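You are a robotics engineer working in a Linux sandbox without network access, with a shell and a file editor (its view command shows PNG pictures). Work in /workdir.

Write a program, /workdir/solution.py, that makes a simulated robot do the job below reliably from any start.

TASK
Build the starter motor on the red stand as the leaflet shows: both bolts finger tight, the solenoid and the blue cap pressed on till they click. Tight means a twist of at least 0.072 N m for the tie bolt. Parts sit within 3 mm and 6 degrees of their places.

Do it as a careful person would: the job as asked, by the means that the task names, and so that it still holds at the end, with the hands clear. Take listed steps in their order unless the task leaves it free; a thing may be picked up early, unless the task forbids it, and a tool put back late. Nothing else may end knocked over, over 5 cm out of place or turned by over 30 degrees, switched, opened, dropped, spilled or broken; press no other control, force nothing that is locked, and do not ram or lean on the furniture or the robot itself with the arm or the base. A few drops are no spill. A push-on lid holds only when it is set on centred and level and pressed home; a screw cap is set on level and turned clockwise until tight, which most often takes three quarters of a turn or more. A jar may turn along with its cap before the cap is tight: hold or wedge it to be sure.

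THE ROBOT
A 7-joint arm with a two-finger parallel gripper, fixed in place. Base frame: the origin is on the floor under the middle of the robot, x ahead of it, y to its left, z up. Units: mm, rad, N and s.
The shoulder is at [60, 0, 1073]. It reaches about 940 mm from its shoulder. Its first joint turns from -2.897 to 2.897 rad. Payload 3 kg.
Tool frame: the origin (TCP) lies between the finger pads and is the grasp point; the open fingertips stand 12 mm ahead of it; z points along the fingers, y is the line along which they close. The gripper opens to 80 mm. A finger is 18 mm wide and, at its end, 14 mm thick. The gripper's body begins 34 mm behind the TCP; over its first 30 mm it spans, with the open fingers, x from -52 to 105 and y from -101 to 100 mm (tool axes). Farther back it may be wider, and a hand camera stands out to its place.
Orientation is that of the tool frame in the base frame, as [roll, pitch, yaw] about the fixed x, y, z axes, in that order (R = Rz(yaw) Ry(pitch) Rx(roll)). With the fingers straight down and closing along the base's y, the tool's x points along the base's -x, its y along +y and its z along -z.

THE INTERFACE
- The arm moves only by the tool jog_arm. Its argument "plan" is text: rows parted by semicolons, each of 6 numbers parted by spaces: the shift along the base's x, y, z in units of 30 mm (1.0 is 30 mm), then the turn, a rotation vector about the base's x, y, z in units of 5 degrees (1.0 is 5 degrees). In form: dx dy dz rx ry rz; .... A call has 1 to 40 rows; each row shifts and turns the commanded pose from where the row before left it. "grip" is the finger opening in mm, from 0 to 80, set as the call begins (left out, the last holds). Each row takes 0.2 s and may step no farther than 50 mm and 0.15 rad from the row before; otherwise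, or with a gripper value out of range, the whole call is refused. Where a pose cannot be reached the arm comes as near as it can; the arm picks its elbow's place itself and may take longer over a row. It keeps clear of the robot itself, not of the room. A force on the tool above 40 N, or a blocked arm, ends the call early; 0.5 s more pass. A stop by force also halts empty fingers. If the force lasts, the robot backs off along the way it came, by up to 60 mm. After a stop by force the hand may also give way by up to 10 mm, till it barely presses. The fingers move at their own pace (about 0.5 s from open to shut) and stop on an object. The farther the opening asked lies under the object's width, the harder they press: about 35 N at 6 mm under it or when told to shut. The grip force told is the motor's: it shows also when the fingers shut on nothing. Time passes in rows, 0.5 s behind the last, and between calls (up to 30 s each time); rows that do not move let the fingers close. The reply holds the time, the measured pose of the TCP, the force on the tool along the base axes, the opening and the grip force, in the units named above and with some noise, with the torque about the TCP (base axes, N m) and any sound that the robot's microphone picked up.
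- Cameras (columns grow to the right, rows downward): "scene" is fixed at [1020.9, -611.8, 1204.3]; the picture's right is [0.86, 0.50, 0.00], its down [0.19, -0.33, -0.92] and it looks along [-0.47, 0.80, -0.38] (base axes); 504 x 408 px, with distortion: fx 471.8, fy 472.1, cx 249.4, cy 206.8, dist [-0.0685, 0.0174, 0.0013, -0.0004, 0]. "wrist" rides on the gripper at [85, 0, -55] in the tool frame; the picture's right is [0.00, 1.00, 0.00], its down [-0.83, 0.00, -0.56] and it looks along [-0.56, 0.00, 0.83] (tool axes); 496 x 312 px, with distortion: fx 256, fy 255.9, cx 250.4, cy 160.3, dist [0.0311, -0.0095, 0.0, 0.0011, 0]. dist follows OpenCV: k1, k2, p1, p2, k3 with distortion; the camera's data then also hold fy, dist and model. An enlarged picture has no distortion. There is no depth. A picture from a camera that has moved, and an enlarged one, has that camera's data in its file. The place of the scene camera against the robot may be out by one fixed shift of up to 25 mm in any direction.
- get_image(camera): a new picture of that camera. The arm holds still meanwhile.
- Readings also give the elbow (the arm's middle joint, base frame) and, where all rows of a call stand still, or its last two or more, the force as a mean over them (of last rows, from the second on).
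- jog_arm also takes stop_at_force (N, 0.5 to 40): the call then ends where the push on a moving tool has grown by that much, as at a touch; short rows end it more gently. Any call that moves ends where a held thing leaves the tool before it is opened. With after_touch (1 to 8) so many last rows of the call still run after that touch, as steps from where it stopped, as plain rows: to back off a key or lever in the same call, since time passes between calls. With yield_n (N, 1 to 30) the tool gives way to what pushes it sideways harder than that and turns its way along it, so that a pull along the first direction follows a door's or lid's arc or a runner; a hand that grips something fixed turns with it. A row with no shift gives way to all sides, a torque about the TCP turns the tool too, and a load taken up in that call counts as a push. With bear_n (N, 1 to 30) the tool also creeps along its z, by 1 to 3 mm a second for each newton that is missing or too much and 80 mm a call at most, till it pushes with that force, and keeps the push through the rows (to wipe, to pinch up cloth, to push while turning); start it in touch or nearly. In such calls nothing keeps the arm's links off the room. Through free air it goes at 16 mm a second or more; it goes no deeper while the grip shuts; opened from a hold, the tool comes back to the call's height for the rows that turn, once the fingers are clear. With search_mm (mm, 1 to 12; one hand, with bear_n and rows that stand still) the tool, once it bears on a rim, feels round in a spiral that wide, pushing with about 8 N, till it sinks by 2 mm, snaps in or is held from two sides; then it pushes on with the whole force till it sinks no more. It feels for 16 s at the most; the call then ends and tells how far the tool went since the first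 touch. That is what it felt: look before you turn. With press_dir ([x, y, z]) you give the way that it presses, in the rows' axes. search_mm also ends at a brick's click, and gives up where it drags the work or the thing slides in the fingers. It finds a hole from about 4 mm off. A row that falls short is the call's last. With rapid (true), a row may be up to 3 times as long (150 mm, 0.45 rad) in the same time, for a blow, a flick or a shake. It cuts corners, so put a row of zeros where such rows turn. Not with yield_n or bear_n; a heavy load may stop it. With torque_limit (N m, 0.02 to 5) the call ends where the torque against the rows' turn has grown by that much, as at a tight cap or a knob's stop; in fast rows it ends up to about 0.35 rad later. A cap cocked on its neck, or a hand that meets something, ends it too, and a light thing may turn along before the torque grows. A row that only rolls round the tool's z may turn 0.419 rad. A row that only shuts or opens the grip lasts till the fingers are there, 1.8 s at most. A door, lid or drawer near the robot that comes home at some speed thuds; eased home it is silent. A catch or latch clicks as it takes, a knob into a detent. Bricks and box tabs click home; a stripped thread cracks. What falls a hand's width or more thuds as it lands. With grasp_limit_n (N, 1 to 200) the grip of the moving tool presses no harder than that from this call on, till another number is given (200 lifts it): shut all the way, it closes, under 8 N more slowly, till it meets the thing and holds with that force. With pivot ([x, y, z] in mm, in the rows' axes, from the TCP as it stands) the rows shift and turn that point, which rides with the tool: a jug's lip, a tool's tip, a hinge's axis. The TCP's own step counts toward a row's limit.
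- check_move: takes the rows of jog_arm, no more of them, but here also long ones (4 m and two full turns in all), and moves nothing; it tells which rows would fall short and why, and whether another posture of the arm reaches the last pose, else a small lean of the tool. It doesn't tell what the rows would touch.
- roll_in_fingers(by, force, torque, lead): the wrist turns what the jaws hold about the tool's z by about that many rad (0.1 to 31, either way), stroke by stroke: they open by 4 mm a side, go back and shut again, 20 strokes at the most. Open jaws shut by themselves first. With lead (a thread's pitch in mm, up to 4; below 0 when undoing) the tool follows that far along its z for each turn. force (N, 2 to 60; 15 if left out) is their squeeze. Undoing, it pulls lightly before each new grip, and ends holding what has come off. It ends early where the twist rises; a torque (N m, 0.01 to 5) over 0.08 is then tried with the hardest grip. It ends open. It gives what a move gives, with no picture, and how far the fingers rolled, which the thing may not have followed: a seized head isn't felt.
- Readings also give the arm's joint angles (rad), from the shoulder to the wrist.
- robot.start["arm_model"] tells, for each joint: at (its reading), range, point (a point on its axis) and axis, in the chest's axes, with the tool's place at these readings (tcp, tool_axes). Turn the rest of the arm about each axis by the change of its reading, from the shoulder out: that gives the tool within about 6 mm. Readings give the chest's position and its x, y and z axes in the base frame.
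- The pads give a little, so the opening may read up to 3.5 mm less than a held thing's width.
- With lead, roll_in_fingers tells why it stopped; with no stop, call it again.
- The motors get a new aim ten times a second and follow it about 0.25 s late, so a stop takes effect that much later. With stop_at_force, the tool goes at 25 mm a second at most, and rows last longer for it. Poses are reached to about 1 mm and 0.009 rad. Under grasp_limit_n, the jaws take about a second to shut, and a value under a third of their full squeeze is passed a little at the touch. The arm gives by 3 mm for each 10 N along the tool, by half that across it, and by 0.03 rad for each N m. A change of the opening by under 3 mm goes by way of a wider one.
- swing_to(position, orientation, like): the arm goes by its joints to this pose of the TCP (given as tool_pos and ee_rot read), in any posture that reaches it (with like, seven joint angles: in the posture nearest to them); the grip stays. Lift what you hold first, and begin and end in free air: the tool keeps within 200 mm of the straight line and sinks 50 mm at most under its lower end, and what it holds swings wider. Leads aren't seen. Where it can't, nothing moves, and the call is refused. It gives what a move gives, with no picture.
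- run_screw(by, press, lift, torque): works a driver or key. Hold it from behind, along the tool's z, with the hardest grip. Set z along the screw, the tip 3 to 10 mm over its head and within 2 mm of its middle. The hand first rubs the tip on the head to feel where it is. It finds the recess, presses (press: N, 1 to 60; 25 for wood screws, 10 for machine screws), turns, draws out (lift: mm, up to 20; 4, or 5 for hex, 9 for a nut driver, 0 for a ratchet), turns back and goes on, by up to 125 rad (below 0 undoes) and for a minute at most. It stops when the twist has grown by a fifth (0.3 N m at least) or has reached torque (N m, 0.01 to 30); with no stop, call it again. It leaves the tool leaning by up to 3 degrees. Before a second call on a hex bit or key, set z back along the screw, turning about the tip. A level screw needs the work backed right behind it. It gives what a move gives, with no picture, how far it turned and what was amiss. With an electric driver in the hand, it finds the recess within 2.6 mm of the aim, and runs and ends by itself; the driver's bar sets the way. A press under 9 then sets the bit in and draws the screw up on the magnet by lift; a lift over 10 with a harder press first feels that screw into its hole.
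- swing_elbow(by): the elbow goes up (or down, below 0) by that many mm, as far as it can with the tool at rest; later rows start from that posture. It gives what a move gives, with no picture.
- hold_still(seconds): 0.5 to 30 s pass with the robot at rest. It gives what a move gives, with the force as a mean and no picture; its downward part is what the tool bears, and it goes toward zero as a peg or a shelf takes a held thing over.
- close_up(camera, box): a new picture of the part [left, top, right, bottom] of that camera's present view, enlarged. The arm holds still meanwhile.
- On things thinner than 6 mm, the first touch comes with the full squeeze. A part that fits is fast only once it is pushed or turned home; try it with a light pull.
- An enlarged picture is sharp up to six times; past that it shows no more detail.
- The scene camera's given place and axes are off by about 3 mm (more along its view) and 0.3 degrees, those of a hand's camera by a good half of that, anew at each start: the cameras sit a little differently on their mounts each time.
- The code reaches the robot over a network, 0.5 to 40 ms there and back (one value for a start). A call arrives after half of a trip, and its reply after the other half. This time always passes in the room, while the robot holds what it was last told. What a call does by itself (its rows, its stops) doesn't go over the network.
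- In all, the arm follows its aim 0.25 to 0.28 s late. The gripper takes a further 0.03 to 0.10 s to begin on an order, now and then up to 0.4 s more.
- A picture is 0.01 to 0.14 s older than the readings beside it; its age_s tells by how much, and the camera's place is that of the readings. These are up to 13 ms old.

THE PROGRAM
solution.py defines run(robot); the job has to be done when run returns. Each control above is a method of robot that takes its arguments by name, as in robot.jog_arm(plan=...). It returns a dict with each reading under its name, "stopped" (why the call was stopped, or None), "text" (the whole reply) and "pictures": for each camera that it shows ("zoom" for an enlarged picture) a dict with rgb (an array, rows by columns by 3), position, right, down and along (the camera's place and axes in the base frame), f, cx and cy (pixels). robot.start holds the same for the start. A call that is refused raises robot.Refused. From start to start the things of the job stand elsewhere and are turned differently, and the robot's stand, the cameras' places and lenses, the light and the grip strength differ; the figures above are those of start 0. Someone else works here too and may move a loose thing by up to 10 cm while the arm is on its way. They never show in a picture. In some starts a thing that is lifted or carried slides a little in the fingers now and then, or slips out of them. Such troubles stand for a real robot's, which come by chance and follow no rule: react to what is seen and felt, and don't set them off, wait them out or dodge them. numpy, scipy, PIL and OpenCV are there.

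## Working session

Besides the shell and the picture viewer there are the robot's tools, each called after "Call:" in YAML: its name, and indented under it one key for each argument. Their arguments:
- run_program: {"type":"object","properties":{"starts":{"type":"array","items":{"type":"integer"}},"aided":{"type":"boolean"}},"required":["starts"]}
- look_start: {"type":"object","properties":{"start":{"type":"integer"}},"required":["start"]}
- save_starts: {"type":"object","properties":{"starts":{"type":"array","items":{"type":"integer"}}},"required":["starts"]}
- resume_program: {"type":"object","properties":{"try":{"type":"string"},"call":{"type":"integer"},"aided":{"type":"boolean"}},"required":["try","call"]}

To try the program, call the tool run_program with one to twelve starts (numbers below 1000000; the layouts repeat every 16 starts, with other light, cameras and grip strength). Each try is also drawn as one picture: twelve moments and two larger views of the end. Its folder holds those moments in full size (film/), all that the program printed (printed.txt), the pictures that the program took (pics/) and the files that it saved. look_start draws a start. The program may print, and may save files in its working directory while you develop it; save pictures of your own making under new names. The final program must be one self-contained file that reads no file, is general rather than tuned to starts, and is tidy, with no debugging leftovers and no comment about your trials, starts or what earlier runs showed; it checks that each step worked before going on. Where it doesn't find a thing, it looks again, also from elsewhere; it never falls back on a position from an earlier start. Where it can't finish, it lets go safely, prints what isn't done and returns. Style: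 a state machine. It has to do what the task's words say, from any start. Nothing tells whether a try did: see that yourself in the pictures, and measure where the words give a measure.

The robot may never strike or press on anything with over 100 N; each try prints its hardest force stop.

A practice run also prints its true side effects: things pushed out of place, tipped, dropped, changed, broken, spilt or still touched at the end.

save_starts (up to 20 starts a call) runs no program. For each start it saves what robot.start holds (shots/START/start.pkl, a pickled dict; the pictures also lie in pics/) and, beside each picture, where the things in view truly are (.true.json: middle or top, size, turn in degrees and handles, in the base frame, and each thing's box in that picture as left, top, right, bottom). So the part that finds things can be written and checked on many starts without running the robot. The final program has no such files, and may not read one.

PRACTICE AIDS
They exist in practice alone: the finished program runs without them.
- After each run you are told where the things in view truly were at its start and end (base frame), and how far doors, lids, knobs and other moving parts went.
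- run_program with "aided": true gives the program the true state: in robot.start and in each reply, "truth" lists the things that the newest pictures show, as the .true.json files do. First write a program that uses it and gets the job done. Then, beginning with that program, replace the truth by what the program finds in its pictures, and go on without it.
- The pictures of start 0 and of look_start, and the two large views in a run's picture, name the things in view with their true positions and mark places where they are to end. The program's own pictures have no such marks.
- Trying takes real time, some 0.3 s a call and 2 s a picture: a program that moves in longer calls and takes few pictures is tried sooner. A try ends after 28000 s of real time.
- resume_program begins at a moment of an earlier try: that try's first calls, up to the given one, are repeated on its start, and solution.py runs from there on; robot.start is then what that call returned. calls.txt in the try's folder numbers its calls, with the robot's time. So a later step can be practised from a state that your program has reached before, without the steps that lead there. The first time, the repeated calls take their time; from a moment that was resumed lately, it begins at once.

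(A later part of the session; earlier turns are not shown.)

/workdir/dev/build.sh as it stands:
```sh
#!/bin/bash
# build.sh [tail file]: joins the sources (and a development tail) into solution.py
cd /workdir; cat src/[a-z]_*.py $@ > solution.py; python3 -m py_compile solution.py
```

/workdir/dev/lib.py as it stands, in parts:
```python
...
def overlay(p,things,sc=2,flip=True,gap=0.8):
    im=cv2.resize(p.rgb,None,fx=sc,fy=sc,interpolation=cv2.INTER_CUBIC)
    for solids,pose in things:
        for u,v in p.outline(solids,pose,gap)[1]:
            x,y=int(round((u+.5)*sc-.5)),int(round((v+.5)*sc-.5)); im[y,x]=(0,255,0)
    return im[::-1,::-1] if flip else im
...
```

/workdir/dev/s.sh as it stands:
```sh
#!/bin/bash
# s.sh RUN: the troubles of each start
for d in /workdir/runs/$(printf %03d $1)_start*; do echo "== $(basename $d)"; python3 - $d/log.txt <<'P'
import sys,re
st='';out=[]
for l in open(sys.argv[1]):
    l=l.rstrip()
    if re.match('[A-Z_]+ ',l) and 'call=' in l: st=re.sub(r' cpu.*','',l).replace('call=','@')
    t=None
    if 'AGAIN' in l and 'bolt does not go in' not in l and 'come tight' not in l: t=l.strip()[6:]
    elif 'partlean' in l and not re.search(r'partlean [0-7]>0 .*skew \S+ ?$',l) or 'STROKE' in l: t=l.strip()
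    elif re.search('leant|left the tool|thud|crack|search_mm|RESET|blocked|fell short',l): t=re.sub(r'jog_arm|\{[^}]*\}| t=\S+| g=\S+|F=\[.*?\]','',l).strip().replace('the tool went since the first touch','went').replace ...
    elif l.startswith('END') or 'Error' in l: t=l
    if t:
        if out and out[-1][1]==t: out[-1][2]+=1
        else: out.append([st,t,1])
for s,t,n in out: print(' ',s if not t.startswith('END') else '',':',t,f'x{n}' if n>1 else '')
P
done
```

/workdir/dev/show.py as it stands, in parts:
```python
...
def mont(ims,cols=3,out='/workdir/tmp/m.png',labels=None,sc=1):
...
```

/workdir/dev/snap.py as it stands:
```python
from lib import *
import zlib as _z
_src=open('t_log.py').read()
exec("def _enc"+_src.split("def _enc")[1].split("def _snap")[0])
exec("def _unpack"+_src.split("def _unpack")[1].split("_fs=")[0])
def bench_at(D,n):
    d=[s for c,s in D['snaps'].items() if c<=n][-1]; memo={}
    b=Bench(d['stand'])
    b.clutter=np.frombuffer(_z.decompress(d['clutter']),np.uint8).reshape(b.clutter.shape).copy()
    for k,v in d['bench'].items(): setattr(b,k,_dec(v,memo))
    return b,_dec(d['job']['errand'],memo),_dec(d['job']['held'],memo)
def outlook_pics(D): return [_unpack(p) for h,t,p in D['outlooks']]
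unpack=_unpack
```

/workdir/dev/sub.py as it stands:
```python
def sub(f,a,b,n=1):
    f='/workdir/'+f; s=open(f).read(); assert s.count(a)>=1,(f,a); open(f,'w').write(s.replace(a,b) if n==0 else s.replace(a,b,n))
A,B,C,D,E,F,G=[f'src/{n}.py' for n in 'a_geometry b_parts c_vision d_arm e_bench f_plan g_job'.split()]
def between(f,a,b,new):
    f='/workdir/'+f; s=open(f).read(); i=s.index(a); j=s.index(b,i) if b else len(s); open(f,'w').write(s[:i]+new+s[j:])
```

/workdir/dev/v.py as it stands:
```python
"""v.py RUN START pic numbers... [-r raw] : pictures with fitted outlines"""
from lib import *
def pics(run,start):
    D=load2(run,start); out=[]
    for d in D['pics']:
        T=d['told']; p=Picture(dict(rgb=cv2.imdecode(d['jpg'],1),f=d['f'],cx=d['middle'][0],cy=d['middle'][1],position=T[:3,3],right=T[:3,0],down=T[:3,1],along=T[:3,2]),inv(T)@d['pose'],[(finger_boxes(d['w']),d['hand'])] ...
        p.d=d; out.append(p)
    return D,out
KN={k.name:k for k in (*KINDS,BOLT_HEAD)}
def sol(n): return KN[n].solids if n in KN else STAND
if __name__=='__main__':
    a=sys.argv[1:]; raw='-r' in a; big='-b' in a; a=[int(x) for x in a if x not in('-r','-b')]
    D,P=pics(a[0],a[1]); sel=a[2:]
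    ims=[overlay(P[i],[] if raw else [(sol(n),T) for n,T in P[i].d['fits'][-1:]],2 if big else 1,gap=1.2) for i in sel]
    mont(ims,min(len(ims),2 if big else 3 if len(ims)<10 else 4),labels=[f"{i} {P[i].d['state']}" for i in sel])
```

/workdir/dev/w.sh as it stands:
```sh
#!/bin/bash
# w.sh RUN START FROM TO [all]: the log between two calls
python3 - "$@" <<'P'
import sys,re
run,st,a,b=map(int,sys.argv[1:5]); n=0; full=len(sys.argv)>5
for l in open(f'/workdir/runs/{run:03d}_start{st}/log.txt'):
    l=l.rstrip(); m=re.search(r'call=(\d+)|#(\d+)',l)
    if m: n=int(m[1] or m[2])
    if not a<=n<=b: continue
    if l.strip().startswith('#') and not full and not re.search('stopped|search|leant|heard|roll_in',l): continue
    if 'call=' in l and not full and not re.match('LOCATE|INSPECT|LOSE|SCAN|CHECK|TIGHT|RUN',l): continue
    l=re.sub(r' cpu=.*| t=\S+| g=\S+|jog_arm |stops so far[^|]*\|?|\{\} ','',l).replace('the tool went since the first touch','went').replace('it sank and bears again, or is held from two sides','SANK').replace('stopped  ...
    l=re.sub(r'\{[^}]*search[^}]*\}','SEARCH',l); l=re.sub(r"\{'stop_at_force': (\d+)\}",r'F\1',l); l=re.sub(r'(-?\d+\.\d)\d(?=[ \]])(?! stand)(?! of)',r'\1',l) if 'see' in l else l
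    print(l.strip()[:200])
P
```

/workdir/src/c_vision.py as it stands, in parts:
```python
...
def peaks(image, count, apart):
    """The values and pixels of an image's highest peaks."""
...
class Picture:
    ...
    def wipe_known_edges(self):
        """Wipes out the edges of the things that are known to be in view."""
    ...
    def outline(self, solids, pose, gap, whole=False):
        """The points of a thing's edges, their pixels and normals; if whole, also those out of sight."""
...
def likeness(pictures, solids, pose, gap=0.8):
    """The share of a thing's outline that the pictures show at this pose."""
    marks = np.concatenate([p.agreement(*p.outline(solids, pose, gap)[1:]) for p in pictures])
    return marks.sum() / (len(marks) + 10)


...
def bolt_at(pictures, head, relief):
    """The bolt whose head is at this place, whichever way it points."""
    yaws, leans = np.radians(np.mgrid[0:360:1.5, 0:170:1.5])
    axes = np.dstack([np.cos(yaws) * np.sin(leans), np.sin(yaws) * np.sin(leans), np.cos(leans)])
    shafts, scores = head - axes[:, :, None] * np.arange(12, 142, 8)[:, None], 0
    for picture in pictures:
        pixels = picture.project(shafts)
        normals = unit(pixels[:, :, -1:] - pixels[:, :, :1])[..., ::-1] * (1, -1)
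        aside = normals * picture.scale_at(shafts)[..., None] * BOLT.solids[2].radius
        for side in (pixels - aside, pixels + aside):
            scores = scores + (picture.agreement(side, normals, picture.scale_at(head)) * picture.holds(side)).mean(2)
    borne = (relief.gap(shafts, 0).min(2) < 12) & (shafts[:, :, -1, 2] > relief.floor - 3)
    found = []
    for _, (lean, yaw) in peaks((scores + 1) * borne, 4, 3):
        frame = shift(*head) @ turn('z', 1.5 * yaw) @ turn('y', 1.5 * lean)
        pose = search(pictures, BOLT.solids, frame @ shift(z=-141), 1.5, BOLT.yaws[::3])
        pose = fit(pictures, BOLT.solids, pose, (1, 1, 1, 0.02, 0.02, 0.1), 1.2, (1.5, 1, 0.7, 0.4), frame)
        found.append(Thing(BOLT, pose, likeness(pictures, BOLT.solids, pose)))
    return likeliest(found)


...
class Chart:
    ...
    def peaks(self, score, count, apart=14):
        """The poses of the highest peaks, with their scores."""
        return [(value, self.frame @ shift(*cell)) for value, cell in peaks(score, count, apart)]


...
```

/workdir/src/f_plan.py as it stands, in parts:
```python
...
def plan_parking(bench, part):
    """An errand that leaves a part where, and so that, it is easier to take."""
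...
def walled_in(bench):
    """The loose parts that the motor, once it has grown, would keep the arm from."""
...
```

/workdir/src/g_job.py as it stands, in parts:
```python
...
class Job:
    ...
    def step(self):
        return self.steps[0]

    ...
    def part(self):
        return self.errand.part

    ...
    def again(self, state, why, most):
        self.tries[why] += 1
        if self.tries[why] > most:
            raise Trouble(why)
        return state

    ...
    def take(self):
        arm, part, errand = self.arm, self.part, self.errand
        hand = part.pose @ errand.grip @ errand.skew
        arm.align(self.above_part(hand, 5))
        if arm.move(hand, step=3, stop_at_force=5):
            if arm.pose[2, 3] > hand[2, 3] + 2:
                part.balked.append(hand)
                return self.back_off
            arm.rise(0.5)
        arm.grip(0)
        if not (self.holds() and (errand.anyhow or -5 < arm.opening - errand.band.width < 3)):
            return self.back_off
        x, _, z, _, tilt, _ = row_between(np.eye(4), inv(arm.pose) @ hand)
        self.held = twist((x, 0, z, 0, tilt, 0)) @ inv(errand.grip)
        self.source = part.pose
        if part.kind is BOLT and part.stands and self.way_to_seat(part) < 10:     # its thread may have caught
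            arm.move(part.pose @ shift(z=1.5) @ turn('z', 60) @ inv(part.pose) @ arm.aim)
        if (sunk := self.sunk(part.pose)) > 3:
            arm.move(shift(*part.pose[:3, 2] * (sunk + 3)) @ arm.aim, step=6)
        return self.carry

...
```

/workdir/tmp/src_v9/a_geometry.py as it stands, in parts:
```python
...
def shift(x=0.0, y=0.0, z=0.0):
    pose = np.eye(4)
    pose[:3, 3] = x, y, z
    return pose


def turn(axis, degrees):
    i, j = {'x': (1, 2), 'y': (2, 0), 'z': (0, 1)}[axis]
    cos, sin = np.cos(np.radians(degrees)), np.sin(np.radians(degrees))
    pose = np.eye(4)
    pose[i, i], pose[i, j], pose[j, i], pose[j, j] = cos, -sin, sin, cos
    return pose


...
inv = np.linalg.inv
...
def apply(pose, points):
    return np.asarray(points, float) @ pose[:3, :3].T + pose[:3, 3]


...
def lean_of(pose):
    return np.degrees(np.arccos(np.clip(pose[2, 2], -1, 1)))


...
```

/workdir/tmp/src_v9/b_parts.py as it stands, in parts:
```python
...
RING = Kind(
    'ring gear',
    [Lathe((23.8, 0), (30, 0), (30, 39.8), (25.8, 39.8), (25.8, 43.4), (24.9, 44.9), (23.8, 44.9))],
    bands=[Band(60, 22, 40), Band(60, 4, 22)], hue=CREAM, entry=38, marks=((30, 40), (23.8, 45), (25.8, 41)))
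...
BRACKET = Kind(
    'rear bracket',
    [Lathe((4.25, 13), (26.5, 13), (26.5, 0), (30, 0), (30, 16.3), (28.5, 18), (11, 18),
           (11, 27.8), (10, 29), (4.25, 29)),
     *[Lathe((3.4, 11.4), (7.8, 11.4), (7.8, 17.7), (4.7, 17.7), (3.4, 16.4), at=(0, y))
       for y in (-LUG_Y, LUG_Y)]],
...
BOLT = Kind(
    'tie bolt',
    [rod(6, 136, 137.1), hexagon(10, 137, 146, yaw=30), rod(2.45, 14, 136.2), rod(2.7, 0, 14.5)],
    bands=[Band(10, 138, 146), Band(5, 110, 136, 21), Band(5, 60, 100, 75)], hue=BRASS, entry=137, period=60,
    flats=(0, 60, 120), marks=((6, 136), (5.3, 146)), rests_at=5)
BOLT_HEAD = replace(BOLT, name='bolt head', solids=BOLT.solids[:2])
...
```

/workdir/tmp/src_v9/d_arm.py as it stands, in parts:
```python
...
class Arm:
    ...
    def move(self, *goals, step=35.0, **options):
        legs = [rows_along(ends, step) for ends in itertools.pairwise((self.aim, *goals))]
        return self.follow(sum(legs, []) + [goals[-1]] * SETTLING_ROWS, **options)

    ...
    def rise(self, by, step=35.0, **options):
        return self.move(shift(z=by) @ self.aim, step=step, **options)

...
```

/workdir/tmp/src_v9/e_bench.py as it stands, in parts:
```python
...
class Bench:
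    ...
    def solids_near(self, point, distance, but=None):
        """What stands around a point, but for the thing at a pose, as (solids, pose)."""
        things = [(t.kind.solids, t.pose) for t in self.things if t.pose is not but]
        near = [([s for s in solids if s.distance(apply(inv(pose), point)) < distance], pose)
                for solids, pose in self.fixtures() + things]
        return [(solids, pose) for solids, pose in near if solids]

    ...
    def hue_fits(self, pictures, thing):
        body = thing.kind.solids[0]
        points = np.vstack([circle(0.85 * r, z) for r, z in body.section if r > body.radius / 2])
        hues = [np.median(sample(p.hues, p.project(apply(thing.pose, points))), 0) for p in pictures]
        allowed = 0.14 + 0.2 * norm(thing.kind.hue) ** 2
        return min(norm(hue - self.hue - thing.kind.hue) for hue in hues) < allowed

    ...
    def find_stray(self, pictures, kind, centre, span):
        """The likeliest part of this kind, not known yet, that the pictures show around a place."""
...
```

```bash
cd /workdir; dev/w.sh 44 174 412 520 a | cut -c1-170 | grep -v "close_up\|swing_elbow\|^best.* 99.00" | head -135
```

```text
#412 4 {'grip': 80.0} p=[670.3, 102.1, 1043.9] F=[0.0, -0.4, 0.5] w=80.3
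see [2] 0.59 stand[0.1 37.0 67.2 -0.0 0.0 140.5]
see [2] 0.59 stand[1.0 36.9 67.2 -0.2 0.3 140.9]
APPROACH tie bolt call=413
tie bolt cost 29.3 tilt 0 lean 0>0 partlean 0>0 w10 z150 open 24.0 skew 0,0 PARK
#414 27 {'grip': 24.0} p=[666.9, 85.5, 980.0] F=[-0.1, 0.0, 0.4] w=23.7
see [3] 0.59 stand[2.2 36.9 67.2 -0.5 0.6 141.4]
TAKE tie bolt call=415
#416 4 t=971.0 p=[665.9, 86.0, 971.4] F=[-1.0, 0.6, 0.4] w=23.7
#417 4 t=972.3 p=[666.8, 85.7, 970.2] F=[0.0, 0.2, 0.1] w=23.7
#418 8 F5 p=[667.8, 85.6, 956.0] F=[-0.2, 0.7, 0.2] w=23.7
#419 2 {'grip': 0.0} p=[667.3, 85.0, 956.0] F=[-1.8, -1.7, 0.6] w=12.0
#420 16 t=979.3 p=[667.4, 85.1, 957.7] F=[-0.2, -0.7, -0.6] w=11.6
#421 26 t=985.1 p=[667.4, 87.1, 1090.9] F=[0.4, 0.2, 0.4] w=11.6
CARRY tie bolt call=421
#422 32 t=993.5 p=[695.2, 268.6, 956.8] F=[-0.2, 0.4, -0.2] w=11.6
#423 4 t=994.8 p=[694.6, 268.8, 950.4] F=[-0.1, -0.3, 0.5] w=11.6
CHECK_GRIP tie bolt call=423
see [4] 0.41 stand[-183.8 63.3 61.5 0.0 -0.2 -148.3] grip[0.5 0.8 -1.2 -0.1 0.1 17.9]
see [4] 0.39 stand[-265.3 134.5 109.0 -49.6 -0.0 -130.4] grip[6.7 0.0 4.0 0.0 -49.5 0.0]
see [4] 0.47 stand[-203.5 80.5 60.4 -8.7 1.4 -118.5] grip[-2.5 0.1 1.5 1.5 -8.5 -12.1]
see [4] 0.39 stand[-266.5 135.5 110.9 -50.6 -0.0 -130.4] grip[6.8 0.0 4.1 0.0 -50.5 0.0]
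see [4] 0.50 stand[-198.8 76.7 61.6 -7.5 0.5 -124.4] grip[0.2 0.2 -0.1 0.5 -7.4 -6.0]
see [4] 0.50 stand[-198.8 76.7 61.6 -7.5 0.5 -124.4] grip[0.2 0.2 -0.1 0.5 -7.4 -6.0]
CHECK_TIP tie bolt call=424
#425 4 t=999.9 p=[695.8, 268.2, 969.0] F=[0.4, 1.1, 0.2] w=11.6
#427 4 t=1001.3 p=[695.2, 267.9, 988.9] F=[0.0, -0.5, 1.1] w=11.6
tip moved [17.68  2.16  1.23]
INSERT tie bolt call=428
#429 8 t=1006.8 p=[695.0, 267.5, 946.3] F=[0.5, 0.2, -1.1] w=11.6
#430 4 t=1008.1 p=[695.0, 267.5, 946.4] F=[-0.4, -0.4, 0.1] w=11.6
#431 4 t=1009.4 p=[694.4, 269.0, 946.2] F=[-0.7, 0.1, -0.5] w=11.6
#432 4 t=1010.8 p=[694.4, 269.0, 946.2] F=[-0.7, -0.7, 0.1] w=11.6
#433 31 F8 p=[695.0, 269.3, 893.8] F=[-1.0, -0.1, 1.1] w=12.0 row 31: TOUCH
RELEASE tie bolt call=433
#434 2 {'grip': 26.0} p=[694.6, 268.3, 893.8] F=[-0.5, 0.5, 0.3] w=25.7
#435 8 t=1021.1 p=[694.4, 268.1, 918.5] F=[-0.7, 0.0, 0.1] w=25.7
CHOOSE tie bolt call=435
RECHECK tie bolt call=435
#436 8 t=1023.3 p=[694.4, 269.0, 979.9] F=[-0.8, 0.3, 0.6] w=25.7
#437 14 {'grip': 80.0} p=[658.2, 89.5, 1012.9] F=[-0.4, 0.0, 0.2] w=79.7
INSPECT rear bracket call=437
#439 15 {'grip': 80.0} p=[645.2, 109.7, 1012.4] F=[0.6, -0.5, 0.6] w=79.7
see [5, 6] 0.74 stand[0.5 0.1 179.5 0.0 0.0 22.7]
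AGAIN the part does not sit right
LOCATE rear bracket call=440
#441 27 {'grip': 80.0} p=[614.3, 85.0, 1039.0] F=[-0.7, 0.0, 0.2] w=79.7
see [7] 0.75 stand[0.3 -0.3 179.5 0.0 0.0 22.5]
see [7] 0.75 stand[0.3 -0.2 179.5 0.1 -0.0 22.3]
APPROACH rear bracket call=442
rear bracket cost 28.6 tilt 0 lean 0>0 partlean 0>0 w22 z31 open 36.0 skew 0,0 PARK
#443 33 {'grip': 36.0} p=[630.3, 84.3, 974.3] F=[-1.0, 0.3, 0.3] w=36.3
see [8] 0.77 stand[0.4 -0.1 179.7 -0.2 -0.0 22.5]
TAKE rear bracket call=444
#445 4 t=1052.3 p=[630.4, 84.8, 964.6] F=[-0.8, 0.3, 0.0] w=36.3
#446 4 t=1053.6 p=[630.4, 84.9, 964.6] F=[0.0, -0.8, 0.6] w=36.3
#447 8 F5 p=[630.3, 85.0, 950.2] F=[-0.7, 0.7, 0.0] w=36.3
#448 2 {'grip': 0.0} p=[630.4, 85.0, 950.3] F=[0.1, -0.1, 0.2] w=21.7
#449 8 t=1059.1 p=[630.5, 85.7, 979.6] F=[-0.4, -0.4, 0.7] w=0.0
CARRY rear bracket call=449
LOSE rear bracket call=449
#450 2 {'grip': 10.0} p=[630.3, 85.0, 979.7] F=[-0.2, 0.8, -0.6] w=10.0
#451 9 t=1062.6 p=[630.6, 85.4, 1019.4] F=[-0.7, -0.9, 0.2] w=10.0
AGAIN the part was lost
EXAMINE rear bracket call=451
#452 16 {'grip': 80.0} p=[630.6, 86.1, 1080.4] F=[-0.5, 0.7, -0.1] w=80.1
#454 26 {'grip': 80.0} p=[630.8, 85.1, 1080.2] F=[0.2, -0.2, -0.1] w=80.1
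best 10 0.45 stand[0.06 0.94 178.96 -2.85 2.40 -157.58] lean 4 of 0.45/1 0.08/99 0.01/99 0.00/0
#456 19 {'grip': 80.0} p=[629.7, 85.1, 1079.4] F=[-0.5, 0.4, 0.0] w=80.1
#458 28 {'grip': 80.0} p=[629.3, 84.9, 1079.2] F=[0.3, 0.7, 0.3] w=80.1
best 12 0.47 stand[-0.28 -0.02 179.98 -0.20 0.08 -158.23] lean 0 of 0.47/4 0.40/6 0.39/7 0.00/0
REGAIN rear bracket call=459
best 12 0.47 stand[-0.28 -0.02 179.98 -0.20 0.08 -158.23] lean 0 of
CHOOSE rear bracket call=459
LOCATE rear bracket call=459
#460 8 {'grip': 80.0} p=[645.1, 91.2, 1039.9] F=[-1.1, -0.1, 0.3] w=80.1
see [13] 0.75 stand[-0.3 0.0 179.9 -0.1 0.0 -158.0]
see [13] 0.76 stand[-0.3 0.0 179.9 -0.1 0.1 -157.9]
APPROACH rear bracket call=461
rear bracket cost 3.4 tilt 0 lean 0>0 partlean 0>0 w22 z31 open 36.0 skew 0,0
#462 9 {'grip': 36.0} p=[629.2, 85.5, 976.8] F=[0.6, 0.7, 0.2] w=36.1
see [14] 0.78 stand[-0.2 0.0 180.0 0.2 -0.1 -157.9]
TAKE rear bracket call=463
#464 4 t=1147.0 p=[629.5, 86.3, 966.7] F=[0.4, -0.4, 0.3] w=36.1
#465 4 t=1148.3 p=[629.1, 85.3, 966.6] F=[0.5, -0.1, 0.9] w=36.1
#466 4 t=1149.7 p=[630.6, 85.7, 966.7] F=[0.9, -0.4, -0.9] w=36.1
#467 8 F5 p=[630.3, 85.0, 951.4] F=[-0.3, -0.2, 0.0] w=36.1
#468 2 {'grip': 0.0} p=[630.3, 85.0, 951.4] F=[0.1, -1.0, -0.3] w=21.9
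#469 8 t=1155.6 p=[629.9, 85.2, 980.0] F=[1.0, 0.7, 0.5] w=0.0 row 8: the held thing left the tool; RESET
CARRY rear bracket call=469
LOSE rear bracket call=469
#470 2 {'grip': 10.0} p=[629.9, 85.2, 980.0] F=[0.4, -0.5, -0.3] w=10.2
#471 9 t=1159.0 p=[629.5, 86.2, 1020.1] F=[0.2, 0.2, 0.0] w=10.2
AGAIN the part was lost
EXAMINE rear bracket call=471
#472 16 {'grip': 80.0} p=[629.6, 85.2, 1095.3] F=[-0.5, 0.3, 0.1] w=79.9
#474 26 {'grip': 80.0} p=[629.8, 85.1, 1094.8] F=[0.2, 0.2, 0.1] w=79.9
best 16 0.45 stand[-0.45 0.63 178.83 2.35 -0.25 19.97] lean 2 of 0.41/5 0.08/98 0.06/104 0.00/0
#476 19 {'grip': 80.0} p=[630.1, 85.2, 1080.1] F=[0.1, 0.9, -0.1] w=79.9
#478 28 {'grip': 80.0} p=[629.9, 85.5, 1080.1] F=[-0.2, -0.7, 0.7] w=79.9
best 18 0.48 stand[-0.36 -0.10 180.31 -0.19 0.16 -159.38] lean 0 of 0.47/3 0.47/4 0.38/7 0.00/0
REGAIN rear bracket call=479
best 18 0.48 stand[-0.36 -0.10 180.31 -0.19 0.16 -159.38] lean 0 of
CHOOSE rear bracket call=479
LOCATE rear bracket call=479
#480 8 {'grip': 80.0} p=[645.9, 91.3, 1039.5] F=[-0.3, -0.1, 0.0] w=79.9
see [19] 0.75 stand[-0.2 0.1 180.3 -0.1 0.1 -159.2]
see [19] 0.75 stand[-0.2 0.1 180.3 -0.0 0.1 -159.2]
APPROACH rear bracket call=481
rear bracket cost 3.4 tilt 0 lean 0>0 partlean 0>0 w22 z31 open 36.0 skew 0,0
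#482 9 {'grip': 36.0} p=[629.6, 84.6, 976.2] F=[0.1, -0.3, 0.0] w=35.9
see [20] 0.78 stand[-0.1 0.0 180.1 -0.0 0.0 -159.3]
TAKE rear bracket call=483
#484 4 t=1243.9 p=[629.8, 84.6, 966.4] F=[0.2, 0.0, -0.1] w=35.9
#485 4 t=1245.3 p=[629.4, 85.8, 966.5] F=[-0.3, 0.3, 0.3] w=35.9
#486 4 t=1246.6 p=[630.1, 85.5, 966.7] F=[0.4, 0.7, 0.6] w=35.9
#487 8 F5 p=[630.4, 85.7, 951.5] F=[-0.3, 0.4, -0.2] w=35.9
#488 2 {'grip': 0.0} p=[630.4, 85.6, 951.4] F=[0.8, -1.1, -0.4] w=21.7
#489 8 t=1252.0 p=[630.2, 85.5, 978.9] F=[-0.2, -0.4, -0.4] w=21.7
CARRY rear bracket call=489
#490 8 t=1254.4 p=[630.8, 85.6, 989.6] F=[-0.3, 0.1, -0.5] w=21.7
#491 4 t=1255.8 p=[630.6, 85.8, 987.5] F=[0.2, 0.3, -0.6] w=21.7
CHECK_GRIP rear bracket call=491
see [21] 0.69 stand[-0.6 0.3 216.0 0.1 0.1 -179.6] grip[0.3 0.2 -0.0 0.0 0.0 -0.1]
see [21] 0.69 stand[-0.6 0.3 216.0 0.1 0.1 -179.6] grip[0.3 0.2 -0.0 0.0 0.0 -0.1]
INSERT rear bracket call=492
#493 4 t=1257.7 p=[630.8, 85.7, 983.8] F=[0.4, -0.3, -0.8] w=21.7
#494 4 t=1259.0 p=[630.1, 84.5, 984.2] F=[0.9, 0.3, -0.6] w=21.7
#495 4 t=1260.4 p=[630.4, 85.5, 983.7] F=[-0.5, 0.6, 0.3] w=21.7
#496 25 F8 p=[630.9, 85.0, 951.3] F=[-1.8, -0.1, 0.3] w=21.7 row 25: TOUCH
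RELEASE rear bracket call=496
#497 2 {'grip': 28.0} p=[630.9, 85.0, 951.3] F=[-0.3, 0.2, 0.8] w=27.8
#498 8 t=1269.5 p=[630.9, 85.0, 975.8] F=[0.1, 0.1, 0.1] w=27.8
INSPECT rear bracket call=498
#500 4 t=1270.9 p=[630.8, 85.0, 981.3] F=[0.3, -0.6, -0.2] w=27.8
```

```bash
cd /workdir/dev; python3 - <<'E'
from sub import *
between(G,"        bench = self.bench\n        if self.trouble:","        self.errand = next(",'''        bench, kind = self.bench, self.step.kind
        if self.trouble:
            return self.let_go
        parts = [thing for thing in bench.loose if thing.kind is kind]
        if not parts:
            return self.again(self.survey, 'parts are missing', 3)
        if self.upset and min(map(self.way_to_seat, parts)) > 45:
            return self.recheck
        to_park = walled_in(bench) if kind is RING else parts if kind is BRACKET and self.upset else []
        errands = [plan_parking(bench, part) for part in to_park]
''')
E
sed -n '/def choose/,/def rake/p' ../src/g_job.py; python3 resume.py 43 174 405 - run_down 6
```

```text
    def choose(self):
        """Decides which part to move next, how to hold it and where to take it."""
        bench, kind = self.bench, self.step.kind
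        if self.trouble:
            return self.let_go
        parts = [thing for thing in bench.loose if thing.kind is kind]
        if not parts:
            return self.again(self.survey, 'parts are missing', 3)
        if self.upset and min(map(self.way_to_seat, parts)) > 45:
            return self.recheck
        to_park = walled_in(bench) if kind is RING else parts if kind is BRACKET and self.upset else []
        errands = [plan_parking(bench, part) for part in to_park]
        self.errand = next((errand for errand in errands if errand.part), None) or plan_step(bench, self.step)
        if not self.errand.part:
            raise Trouble('the hand cannot get at the part')
        return self.again(self.locate if self.errand.band else self.rake, 'the part was tried too often', 16)

    def rake(self):
inspect 6
```

Call:
resume_program:
  try: "043_start174"
  call: 405

```text
start 174: the program ran to its end; ended at 2385 s after 479 calls; force stops 0; side effects: none; picture: runs/045_start174/film.png
truly, at the start (base frame, mm): pinion drive middle [503.0, 213.0, 770.0], turned -41.0 degrees; planet carrier middle [514.0, 117.0, 772.0], turned -121.0 degrees; planet gear middle [564.0, 206.0, 746.0], turned 60.0 degrees; planet gear middle [536.0, 277.0, 746.0], turned 28.0 degrees; ring gear middle [467.0, -317.0, 762.0], turned 143.0 degrees; bearing disc middle [427.0, -224.0, 746.0], turned -119.0 degrees; rewound armature middle [694.0, 370.0, 822.0], turned -90.0 degrees; field yoke middle [681.0, -175.0, 774.0], turned 47.0 degrees; brush ring middle [769.0, 52.0, 748.0], turned -48.0 degrees; rear bracket middle [525.0, -158.0, 754.0], turned -165.0 degrees; solenoid core middle [468.0, -10.0, 768.0], turned 11.0 degrees; return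 spring middle [647.0, 290.0, 802.0], turned -111.0 degrees; tie bolt middle [696.0, 314.0, 818.0], turned -90.0 degrees; tie bolt middle [696.0, 266.0, 818.0], turned -90.0 degrees; solenoid can middle [775.0, -145.0, 781.0], turned 10.0 degrees; dust cap middle [710.0, -344.0, 747.0], turned 59.0 degrees
truly, at the end (base frame, mm): ring gear middle [630.0, 85.0, 835.0], turned -126.0 degrees; rewound armature middle [629.0, 85.0, 893.0], turned -25.0 degrees; field yoke middle [629.0, 85.0, 886.0], turned 78.0 degrees; brush ring middle [630.0, 85.0, 923.0], turned 92.0 degrees; rear bracket middle [484.0, 154.0, 754.0], turned -85.0 degrees; solenoid core middle [468.0, -10.0, 768.0], turned 11.0 degrees; return spring middle [647.0, 290.0, 802.0], turned -111.0 degrees; tie bolt middle [696.0, 314.0, 818.0], turned -90.0 degrees; tie bolt middle [667.0, 85.0, 881.0], turned -82.0 degrees; solenoid can middle [775.0, -145.0, 781.0], turned 10.0 degrees; dust cap middle [710.0, -344.0, 747.0], turned 59.0 degrees
truly, parts that move: tool box lid turns from 0 (shut) to 105 (open) degrees: -0 at the start, -0 to -0 on the way, -0 at the end
Stopped at the rear bracket: the part would not go in.
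Not done: rear bracket, tie bolt, tie bolt, solenoid core, return spring, solenoid can, blue cap
```

```bash
cd /workdir; ls runs | tail -1; dev/s.sh 45 | cut -c1-200; grep -A4 "^INSPECT" runs/045_start174/log.txt | grep "INSP\|see" | cut -c1-100
```

```text
045_start174
== 045_start174
  INSPECT tie bolt @407 : the part does not sit right 
  APPROACH tie bolt @413 : tie bolt cost 29.3 tilt 0 lean 0>0 partlean 0>0 w10 z150 open 24.0 skew 0,0 PARK 
  TAKE tie bolt @415 : #422  26  p=[668.1, 85.1, 979.5]  w=0.0 stopped in row 5: the held thing left the tool; RESET 
  LOSE tie bolt @422 : the part was lost 
  INSPECT rear bracket @621 : the part does not sit right 
  APPROACH rear bracket @626 : rear bracket cost 28.3 tilt 0 lean 0>0 partlean 0>0 w22 z31 open 36.0 skew 0,0 PARK 
  INSPECT brush ring @648 : the part does not sit right 
  INSERT rear bracket @684 : #689  4  p=[620.5, 78.9, 964.2]  w=21.7 went: [-9.6, -6.4, -6.9] 
  INSERT rear bracket @684 : the part would not go in 
  INSERT rear bracket @691 : #699  4  p=[626.9, 88.2, 966.2]  w=21.3 went: [-5.6, 3.3, -7.9] | stopped in row 4: SANK; RESET 
  INSERT rear bracket @691 : the part would not go in 
  INSERT rear bracket @701 : #710  4  p=[636.1, 86.0, 969.4]  w=0.1 went: [-0.1, 0.0, -2.7] | stopped in row 4: the held thing left the tool; RESET 
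  LOSE rear bracket @717 : the part was lost 
  APPROACH rear bracket @727 : rear bracket cost 43.8 tilt 10 lean 8>10 partlean 18>0 w60 z14 open 74.0 skew 0,0 PARK 
  INSERT rear bracket @759 : #767  4  p=[623.7, 83.4, 962.4]  w=21.6 went: [-5.0, -0.5, -7.7] | stopped in row 4: SANK; RESET 
  INSERT rear bracket @759 : the part would not go in 
  INSERT rear bracket @769 : #774  4  p=[627.7, 85.8, 964.6]  w=21.3 went: [-4.7, 1.0, -9.3] | stopped in row 4: SANK; RESET 
  INSERT rear bracket @769 : the part would not go in 
  INSERT rear bracket @797 : #806  4  p=[619.1, 84.8, 963.4]  w=21.3 went: [-9.2, -0.2, -3.7] 
  INSERT rear bracket @797 : the part would not go in 
  INSERT rear bracket @808 : #814  4  p=[628.5, 84.5, 964.9]  w=21.2 went: [-6.6, -0.8, -12.0] | stopped in row 4: SANK; RESET 
  INSERT rear bracket @808 : the part would not go in 
  INSERT rear bracket @816 : #821  4  p=[637.1, 85.3, 971.4]  w=0.0 went: [-0.1, -0.4, -2.2] | stopped in row 4: the held thing left the tool; RESET 
  LOSE rear bracket @828 : the part was lost 
  APPROACH rear bracket @838 : rear bracket cost 74.2 tilt 10 lean 13>10 partlean 23>0 w60 z14 open 74.0 skew 0,0 PARK 
  INSERT rear bracket @867 : #874  4  p=[625.0, 83.9, 962.9]  w=21.4 went: [-4.5, -1.2, -6.3] | stopped in row 4: SANK; RESET 
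  INSERT rear bracket @867 : the part would not go in 
   : END left=7 call=884 cpu=340 real=1052 
INSPECT tie bolt call=407 cpu=1 real=1
  see [0, 1] 0.63 stand[0.07 37.07 67.41 -0.00 0.00 81.92] 
INSPECT rear bracket call=621 cpu=176 real=427
  see [48, 49] 0.72 stand[0.36 0.03 179.90 -0.00 0.03 22.85] 
INSPECT brush ring call=648 cpu=188 real=477
  see [53, 54] 0.68 stand[-0.27 -0.20 175.07 0.08 -0.21 107.99] 
INSPECT brush ring call=669 cpu=192 real=511
  see [58, 59] 0.64 stand[0.25 0.32 174.92 0.12 -0.04 179.80] 
INSPECT rear bracket call=713 cpu=205 real=610
  see [65, 66] 0.12 stand[1.15 -1.70 180.12 0.01 0.01 29.79] 
INSPECT brush ring call=744 cpu=258 real=709
  see [74, 75] 0.71 stand[0.25 -0.57 175.60 0.08 -0.05 -177.40] 
INSPECT brush ring call=784 cpu=268 real=795
  see [80, 81] 0.68 stand[-0.18 0.04 175.31 -0.09 -0.03 -177.73] 
INSPECT rear bracket call=824 cpu=280 real=906
  see [87, 88] 0.25 stand[-1.75 -1.78 180.14 -0.07 -0.06 170.92] 
INSPECT brush ring call=854 cpu=330 real=999
  see [96, 97] 0.70 stand[0.01 -0.25 175.39 0.02 0.00 -177.73] 
```

```bash
cd /workdir; dev/w.sh 45 174 413 452 a | cut -c1-170 | grep -v "close_up\|swing_elbow\|^best.* 99.00\|grip': 80" | head -60; cd dev; python3 v.py 45 174 4 5 6 7 -r -b
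```

```text
APPROACH tie bolt call=413
tie bolt cost 29.3 tilt 0 lean 0>0 partlean 0>0 w10 z150 open 24.0 skew 0,0 PARK
#414 27 {'grip': 24.0} p=[667.2, 85.4, 979.6] F=[-0.1, 0.0, 0.4] w=23.7
see [3] 0.57 stand[-0.1 37.1 67.3 0.0 -0.1 140.4]
TAKE tie bolt call=415
#416 4 t=970.9 p=[666.4, 85.9, 970.4] F=[-1.0, 0.6, 0.4] w=23.7
#417 4 t=972.2 p=[667.3, 85.6, 970.1] F=[0.0, 0.2, 0.1] w=23.7
#418 4 t=973.5 p=[667.0, 85.3, 969.6] F=[0.1, 0.3, 0.0] w=23.7
#419 8 F5 p=[667.4, 85.4, 957.5] F=[-0.2, 0.3, -0.5] w=23.7
#420 2 {'grip': 0.0} p=[667.2, 85.0, 957.9] F=[-0.9, -1.1, 2.0] w=9.4
#421 16 t=980.5 p=[666.4, 84.6, 957.8] F=[0.0, -0.2, -0.3] w=9.3
#422 26 t=982.0 p=[668.1, 85.1, 979.5] F=[0.3, -0.3, 0.2] w=0.0 row 5: the held thing left the tool; RESET
CARRY tie bolt call=422
LOSE tie bolt call=422
#423 2 {'grip': 10.0} p=[668.6, 85.0, 979.3] F=[0.4, 0.0, 0.3] w=10.1
#424 9 t=985.5 p=[668.1, 84.8, 1019.7] F=[0.8, 0.2, 0.7] w=10.1
AGAIN the part was lost
EXAMINE tie bolt call=424
best 5 0.36 stand[-7.19 38.83 68.11 1.97 2.19 28.56] lean 3 of 0.35/3 0.34/3 0.34/3
best 5 0.25 stand[75.91 173.22 151.66 173.02 36.99 -132.74] lean 142 of 0.23/75 0.23/80 0.21/81
best 5 0.30 stand[-94.20 368.29 6.06 14.38 58.94 -31.23] lean 60 of 0.29/64 0.25/81 0.23/79
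best 5 0.36 stand[-7.19 38.83 68.11 1.97 2.19 28.56] lean 3 of 0.30/60 0.25/142 0.00/0
best 7 0.33 stand[-1.96 32.20 70.71 0.64 1.41 82.58] lean 2 of 0.31/1 0.31/2 0.24/8
best 7 0.14 stand[-3.37 29.60 60.52 2.55 3.58 97.18] lean 4 of 0.13/6 0.09/10 0.07/9
best 7 0.04 stand[1.53 41.01 158.96 4.05 10.90 88.49] lean 12 of 0.03/13 0.01/11 0.01/21
best 7 -0.02 stand[1.15 40.43 155.52 6.19 11.95 94.32] lean 13 of -0.04/21 -0.04/15 -0.05/13
best 7 0.27 stand[-2.02 31.76 74.07 0.49 1.14 88.56] lean 1 of 0.27/1 0.27/1 0.18/27
best 7 0.12 stand[-8.48 20.22 59.32 2.84 8.52 79.11] lean 9 of 0.08/11 0.06/11 0.05/21
best 7 0.33 stand[-1.96 32.20 70.71 0.64 1.41 82.58] lean 2 of 0.27/1 0.14/4 0.12/9 0.04/12 0.00/0
EXAMINE tie bolt call=432
best 7 1.50 stand[-183.06 64.49 5.00 -0.00 -0.00 -140.99] lean 0 of
best 7 0.00 stand[-183.06 64.49 78.00 0.00 0.00 89.98] lean 0 of
EXAMINE tie bolt call=436
SCAN tie bolt call=436
leads [(99.0, [0, 37, 140], 0), (1.59, [-10, 10, 245], 0), (1.5, [-183, 64, 78], 0), (0.88, [-15, 110, 55], 0), (0.53, [75, 60, 15], 0)]
EXAMINE tie bolt call=447
best 7 1.59 stand[-10.00 10.00 172.00 0.00 0.00 89.98] lean 0 of
best 9 0.33 stand[96.50 54.96 102.13 16.71 40.70 -145.36] lean 43 of 0.32/39 0.30/34 0.28/30
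best 9 0.33 stand[96.50 54.96 102.13 16.71 40.70 -145.36] lean 43 of 0.00/0
```

View /workdir/tmp/m.png

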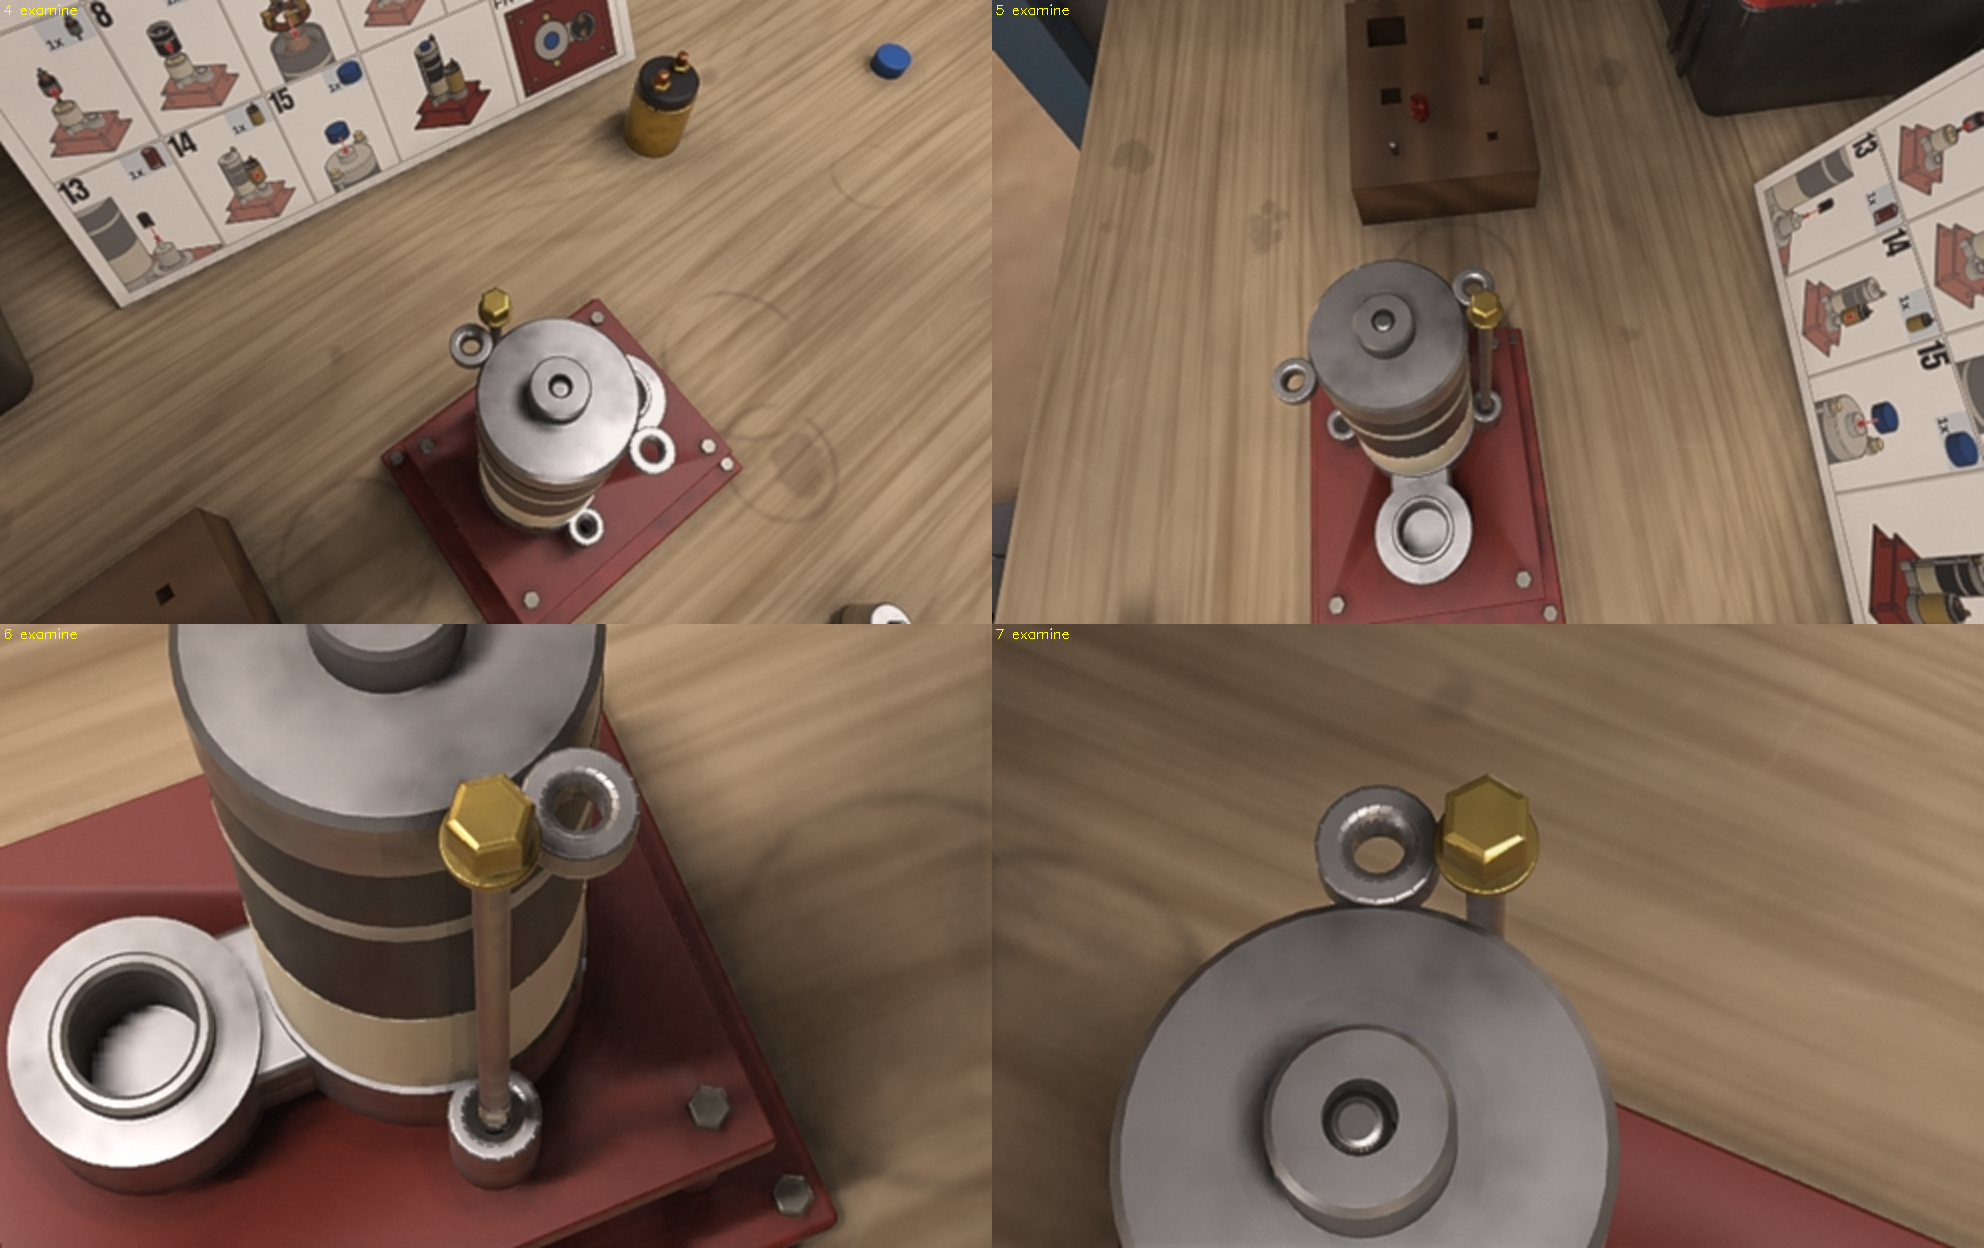

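```bash
cd /workdir/dev; python3 - <<'E'
from sub import *
sub(G,'''            arm.move(part.pose @ shift(z=1.5) @ turn('z', 60) @ inv(part.pose) @ arm.aim)
''','''            arm.rise(4, step=2)
            arm.move(part.pose @ turn('z', 80) @ inv(part.pose) @ arm.aim)
''')
sub(C,"for _, (lean, yaw) in peaks((scores + 1) * borne, 4, 3):","for lean, yaw in [(0, 0), *(cell for _, cell in peaks((scores + 1) * borne, 4, 3))]:")
E
./build.sh dev/t_log.py
cat > r5.py <<'E'
from v import *
from snap import bench_at
for run,sets in ((45,([4,5],[4,6,7],[8,9])),(43,([83,84],[83,85,86],[94,95],[94,96,97]))):
  D,P=pics(run,174)
  for S in sets:
    b,e,_=bench_at(D,P[S[0]].d['n']-1); ps=[P[i] for i in S]
    for p in ps:
        if len(p.screens)==1: p.screens+=b.solids_near(apply(b.stand,(0,37,140)),130); p.wipe_known_edges()
    t=b.find_stray(ps,BOLT,apply(b.stand,(0,37,140)),40)
    print(S,round(t.score,2),apply(inv(b.stand),t.pose[:3,3]).round(1),round(lean_of(t.pose),1), 'hue',b.hue_fits(ps,t))
E
python3 r5.py; ./w.sh 45 174 452 622 | grep -v "^leads\|SCAN" | grep -B1 -A0 "of 0.00/0\|REGAIN\|RECH" | tail -12 | cut -c1-150
```

```text
[4, 5] 0.36 [-7.2 38.8 68.1] 2.9 hue True
[4, 6, 7] 0.33 [-2.  32.2 70.7] 1.6 hue True
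[8, 9] 0.26 [86.1 61.3 94.9] 39.0 hue True
[83, 84] 0.25 [ 0.8 37.4 65.5] 0.1 hue True
[83, 85, 86] 0.44 [-3.4 30.6 67.4] 2.9 hue True
[94, 95] 0.25 [ 0.8 37.3 65.3] 0.1 hue True
[94, 96, 97] 0.45 [-3.7 31.  68.5] 2.8 hue True
best 25 0.27 stand[-299.65 99.86 22.19 28.97 19.55 36.59] lean 34 of 0.27/40 0.23/28 0.20/115
best 25 0.27 stand[-299.65 99.86 22.19 28.97 19.55 36.59] lean 34 of 0.00/0
--
best 37 0.24 stand[-16.12 219.68 13.61 70.17 52.35 84.42] lean 78 of 0.24/74 0.24/83 0.19/150
best 37 0.24 stand[-16.12 219.68 13.61 70.17 52.35 84.42] lean 78 of 0.00/0
--
best 41 0.24 stand[-14.28 219.00 15.37 73.26 43.84 88.77] lean 78 of 0.23/71 0.20/150 0.17/149
best 41 0.24 stand[-14.28 219.00 15.37 73.26 43.84 88.77] lean 78 of 0.00/0
```

```bash
cd /workdir/dev; cat >> r5.py <<'E'
D,P=pics(45,174); ims=[]
b,e,_=bench_at(D,P[4].d['n']-1)
T=b.stand@shift(0,37,67.4)@turn('z',82.5)
for i in (4,5,6,7):
    p=P[i]; raw=likeness([p],BOLT.solids,T); p.screens+=b.solids_near(apply(b.stand,(0,37,140)),130); l0=likeness([p],BOLT.solids,T); p.wipe_known_edges()
    print(i,round(raw,2),round(l0,2),round(likeness([p],BOLT.solids,T),2),round(likeness([p],BOLT_HEAD.solids,T),2),len(p.outline(BOLT.solids,T,0.8)[0]))
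    ims.append(overlay(p,[(BOLT.solids,T)],2,gap=1.2))
mont(ims,2)
E
python3 r5.py | tail -4; grep -n -B3 -A3 "^REGAIN" ../runs/045_start174/log.txt | head -12 | cut -c1-170
```

```text
4 0.47 0.59 0.29 0.28 136
5 0.45 0.46 0.32 0.26 204
6 0.56 0.56 0.39 0.31 205
7 0.33 0.51 0.32 0.32 130
250-EXAMINE tie bolt call=620 cpu=176 real=425
251-SCAN tie bolt call=620 cpu=176 real=425
252-  leads [(99.0, [0, 37, 140], 0), (1.89, [-30, 120, 45], 0), (1.88, [-5, 5, 255], 0), (1.59, [-10, 10, 245], 0), (1.5, [-183, 64, 78], 0)]
253:REGAIN tie bolt call=620 cpu=176 real=425
254-  best 47 0.36 stand[126.98 441.94 114.50 36.12 38.95 -51.17] lean 51 of 0.33/2 0.32/1 0.28/27 0.27/3
255-CHOOSE tie bolt call=620 cpu=176 real=425
256-RECHECK tie bolt call=620 cpu=176 real=425
--
417-    #722 jog_arm 19 {'grip': 80.0} t=1927.3 p=[620.9, 85.1, 1079.7] F=[0.2, 0.8, 0.0] w=79.8 g=0.0 
418-    #724 jog_arm 28 {'grip': 80.0} t=1933.6 p=[621.4, 86.2, 1079.7] F=[-0.8, 0.7, -0.2] w=79.8 g=0.0 
419-  best 70 0.57 stand[-1.08 -4.37 189.45 18.10 1.27 -3.02] lean 18 of 0.46/15 0.42/25 0.39/11 0.00/0
420:REGAIN rear bracket call=725 cpu=252 real=674
```

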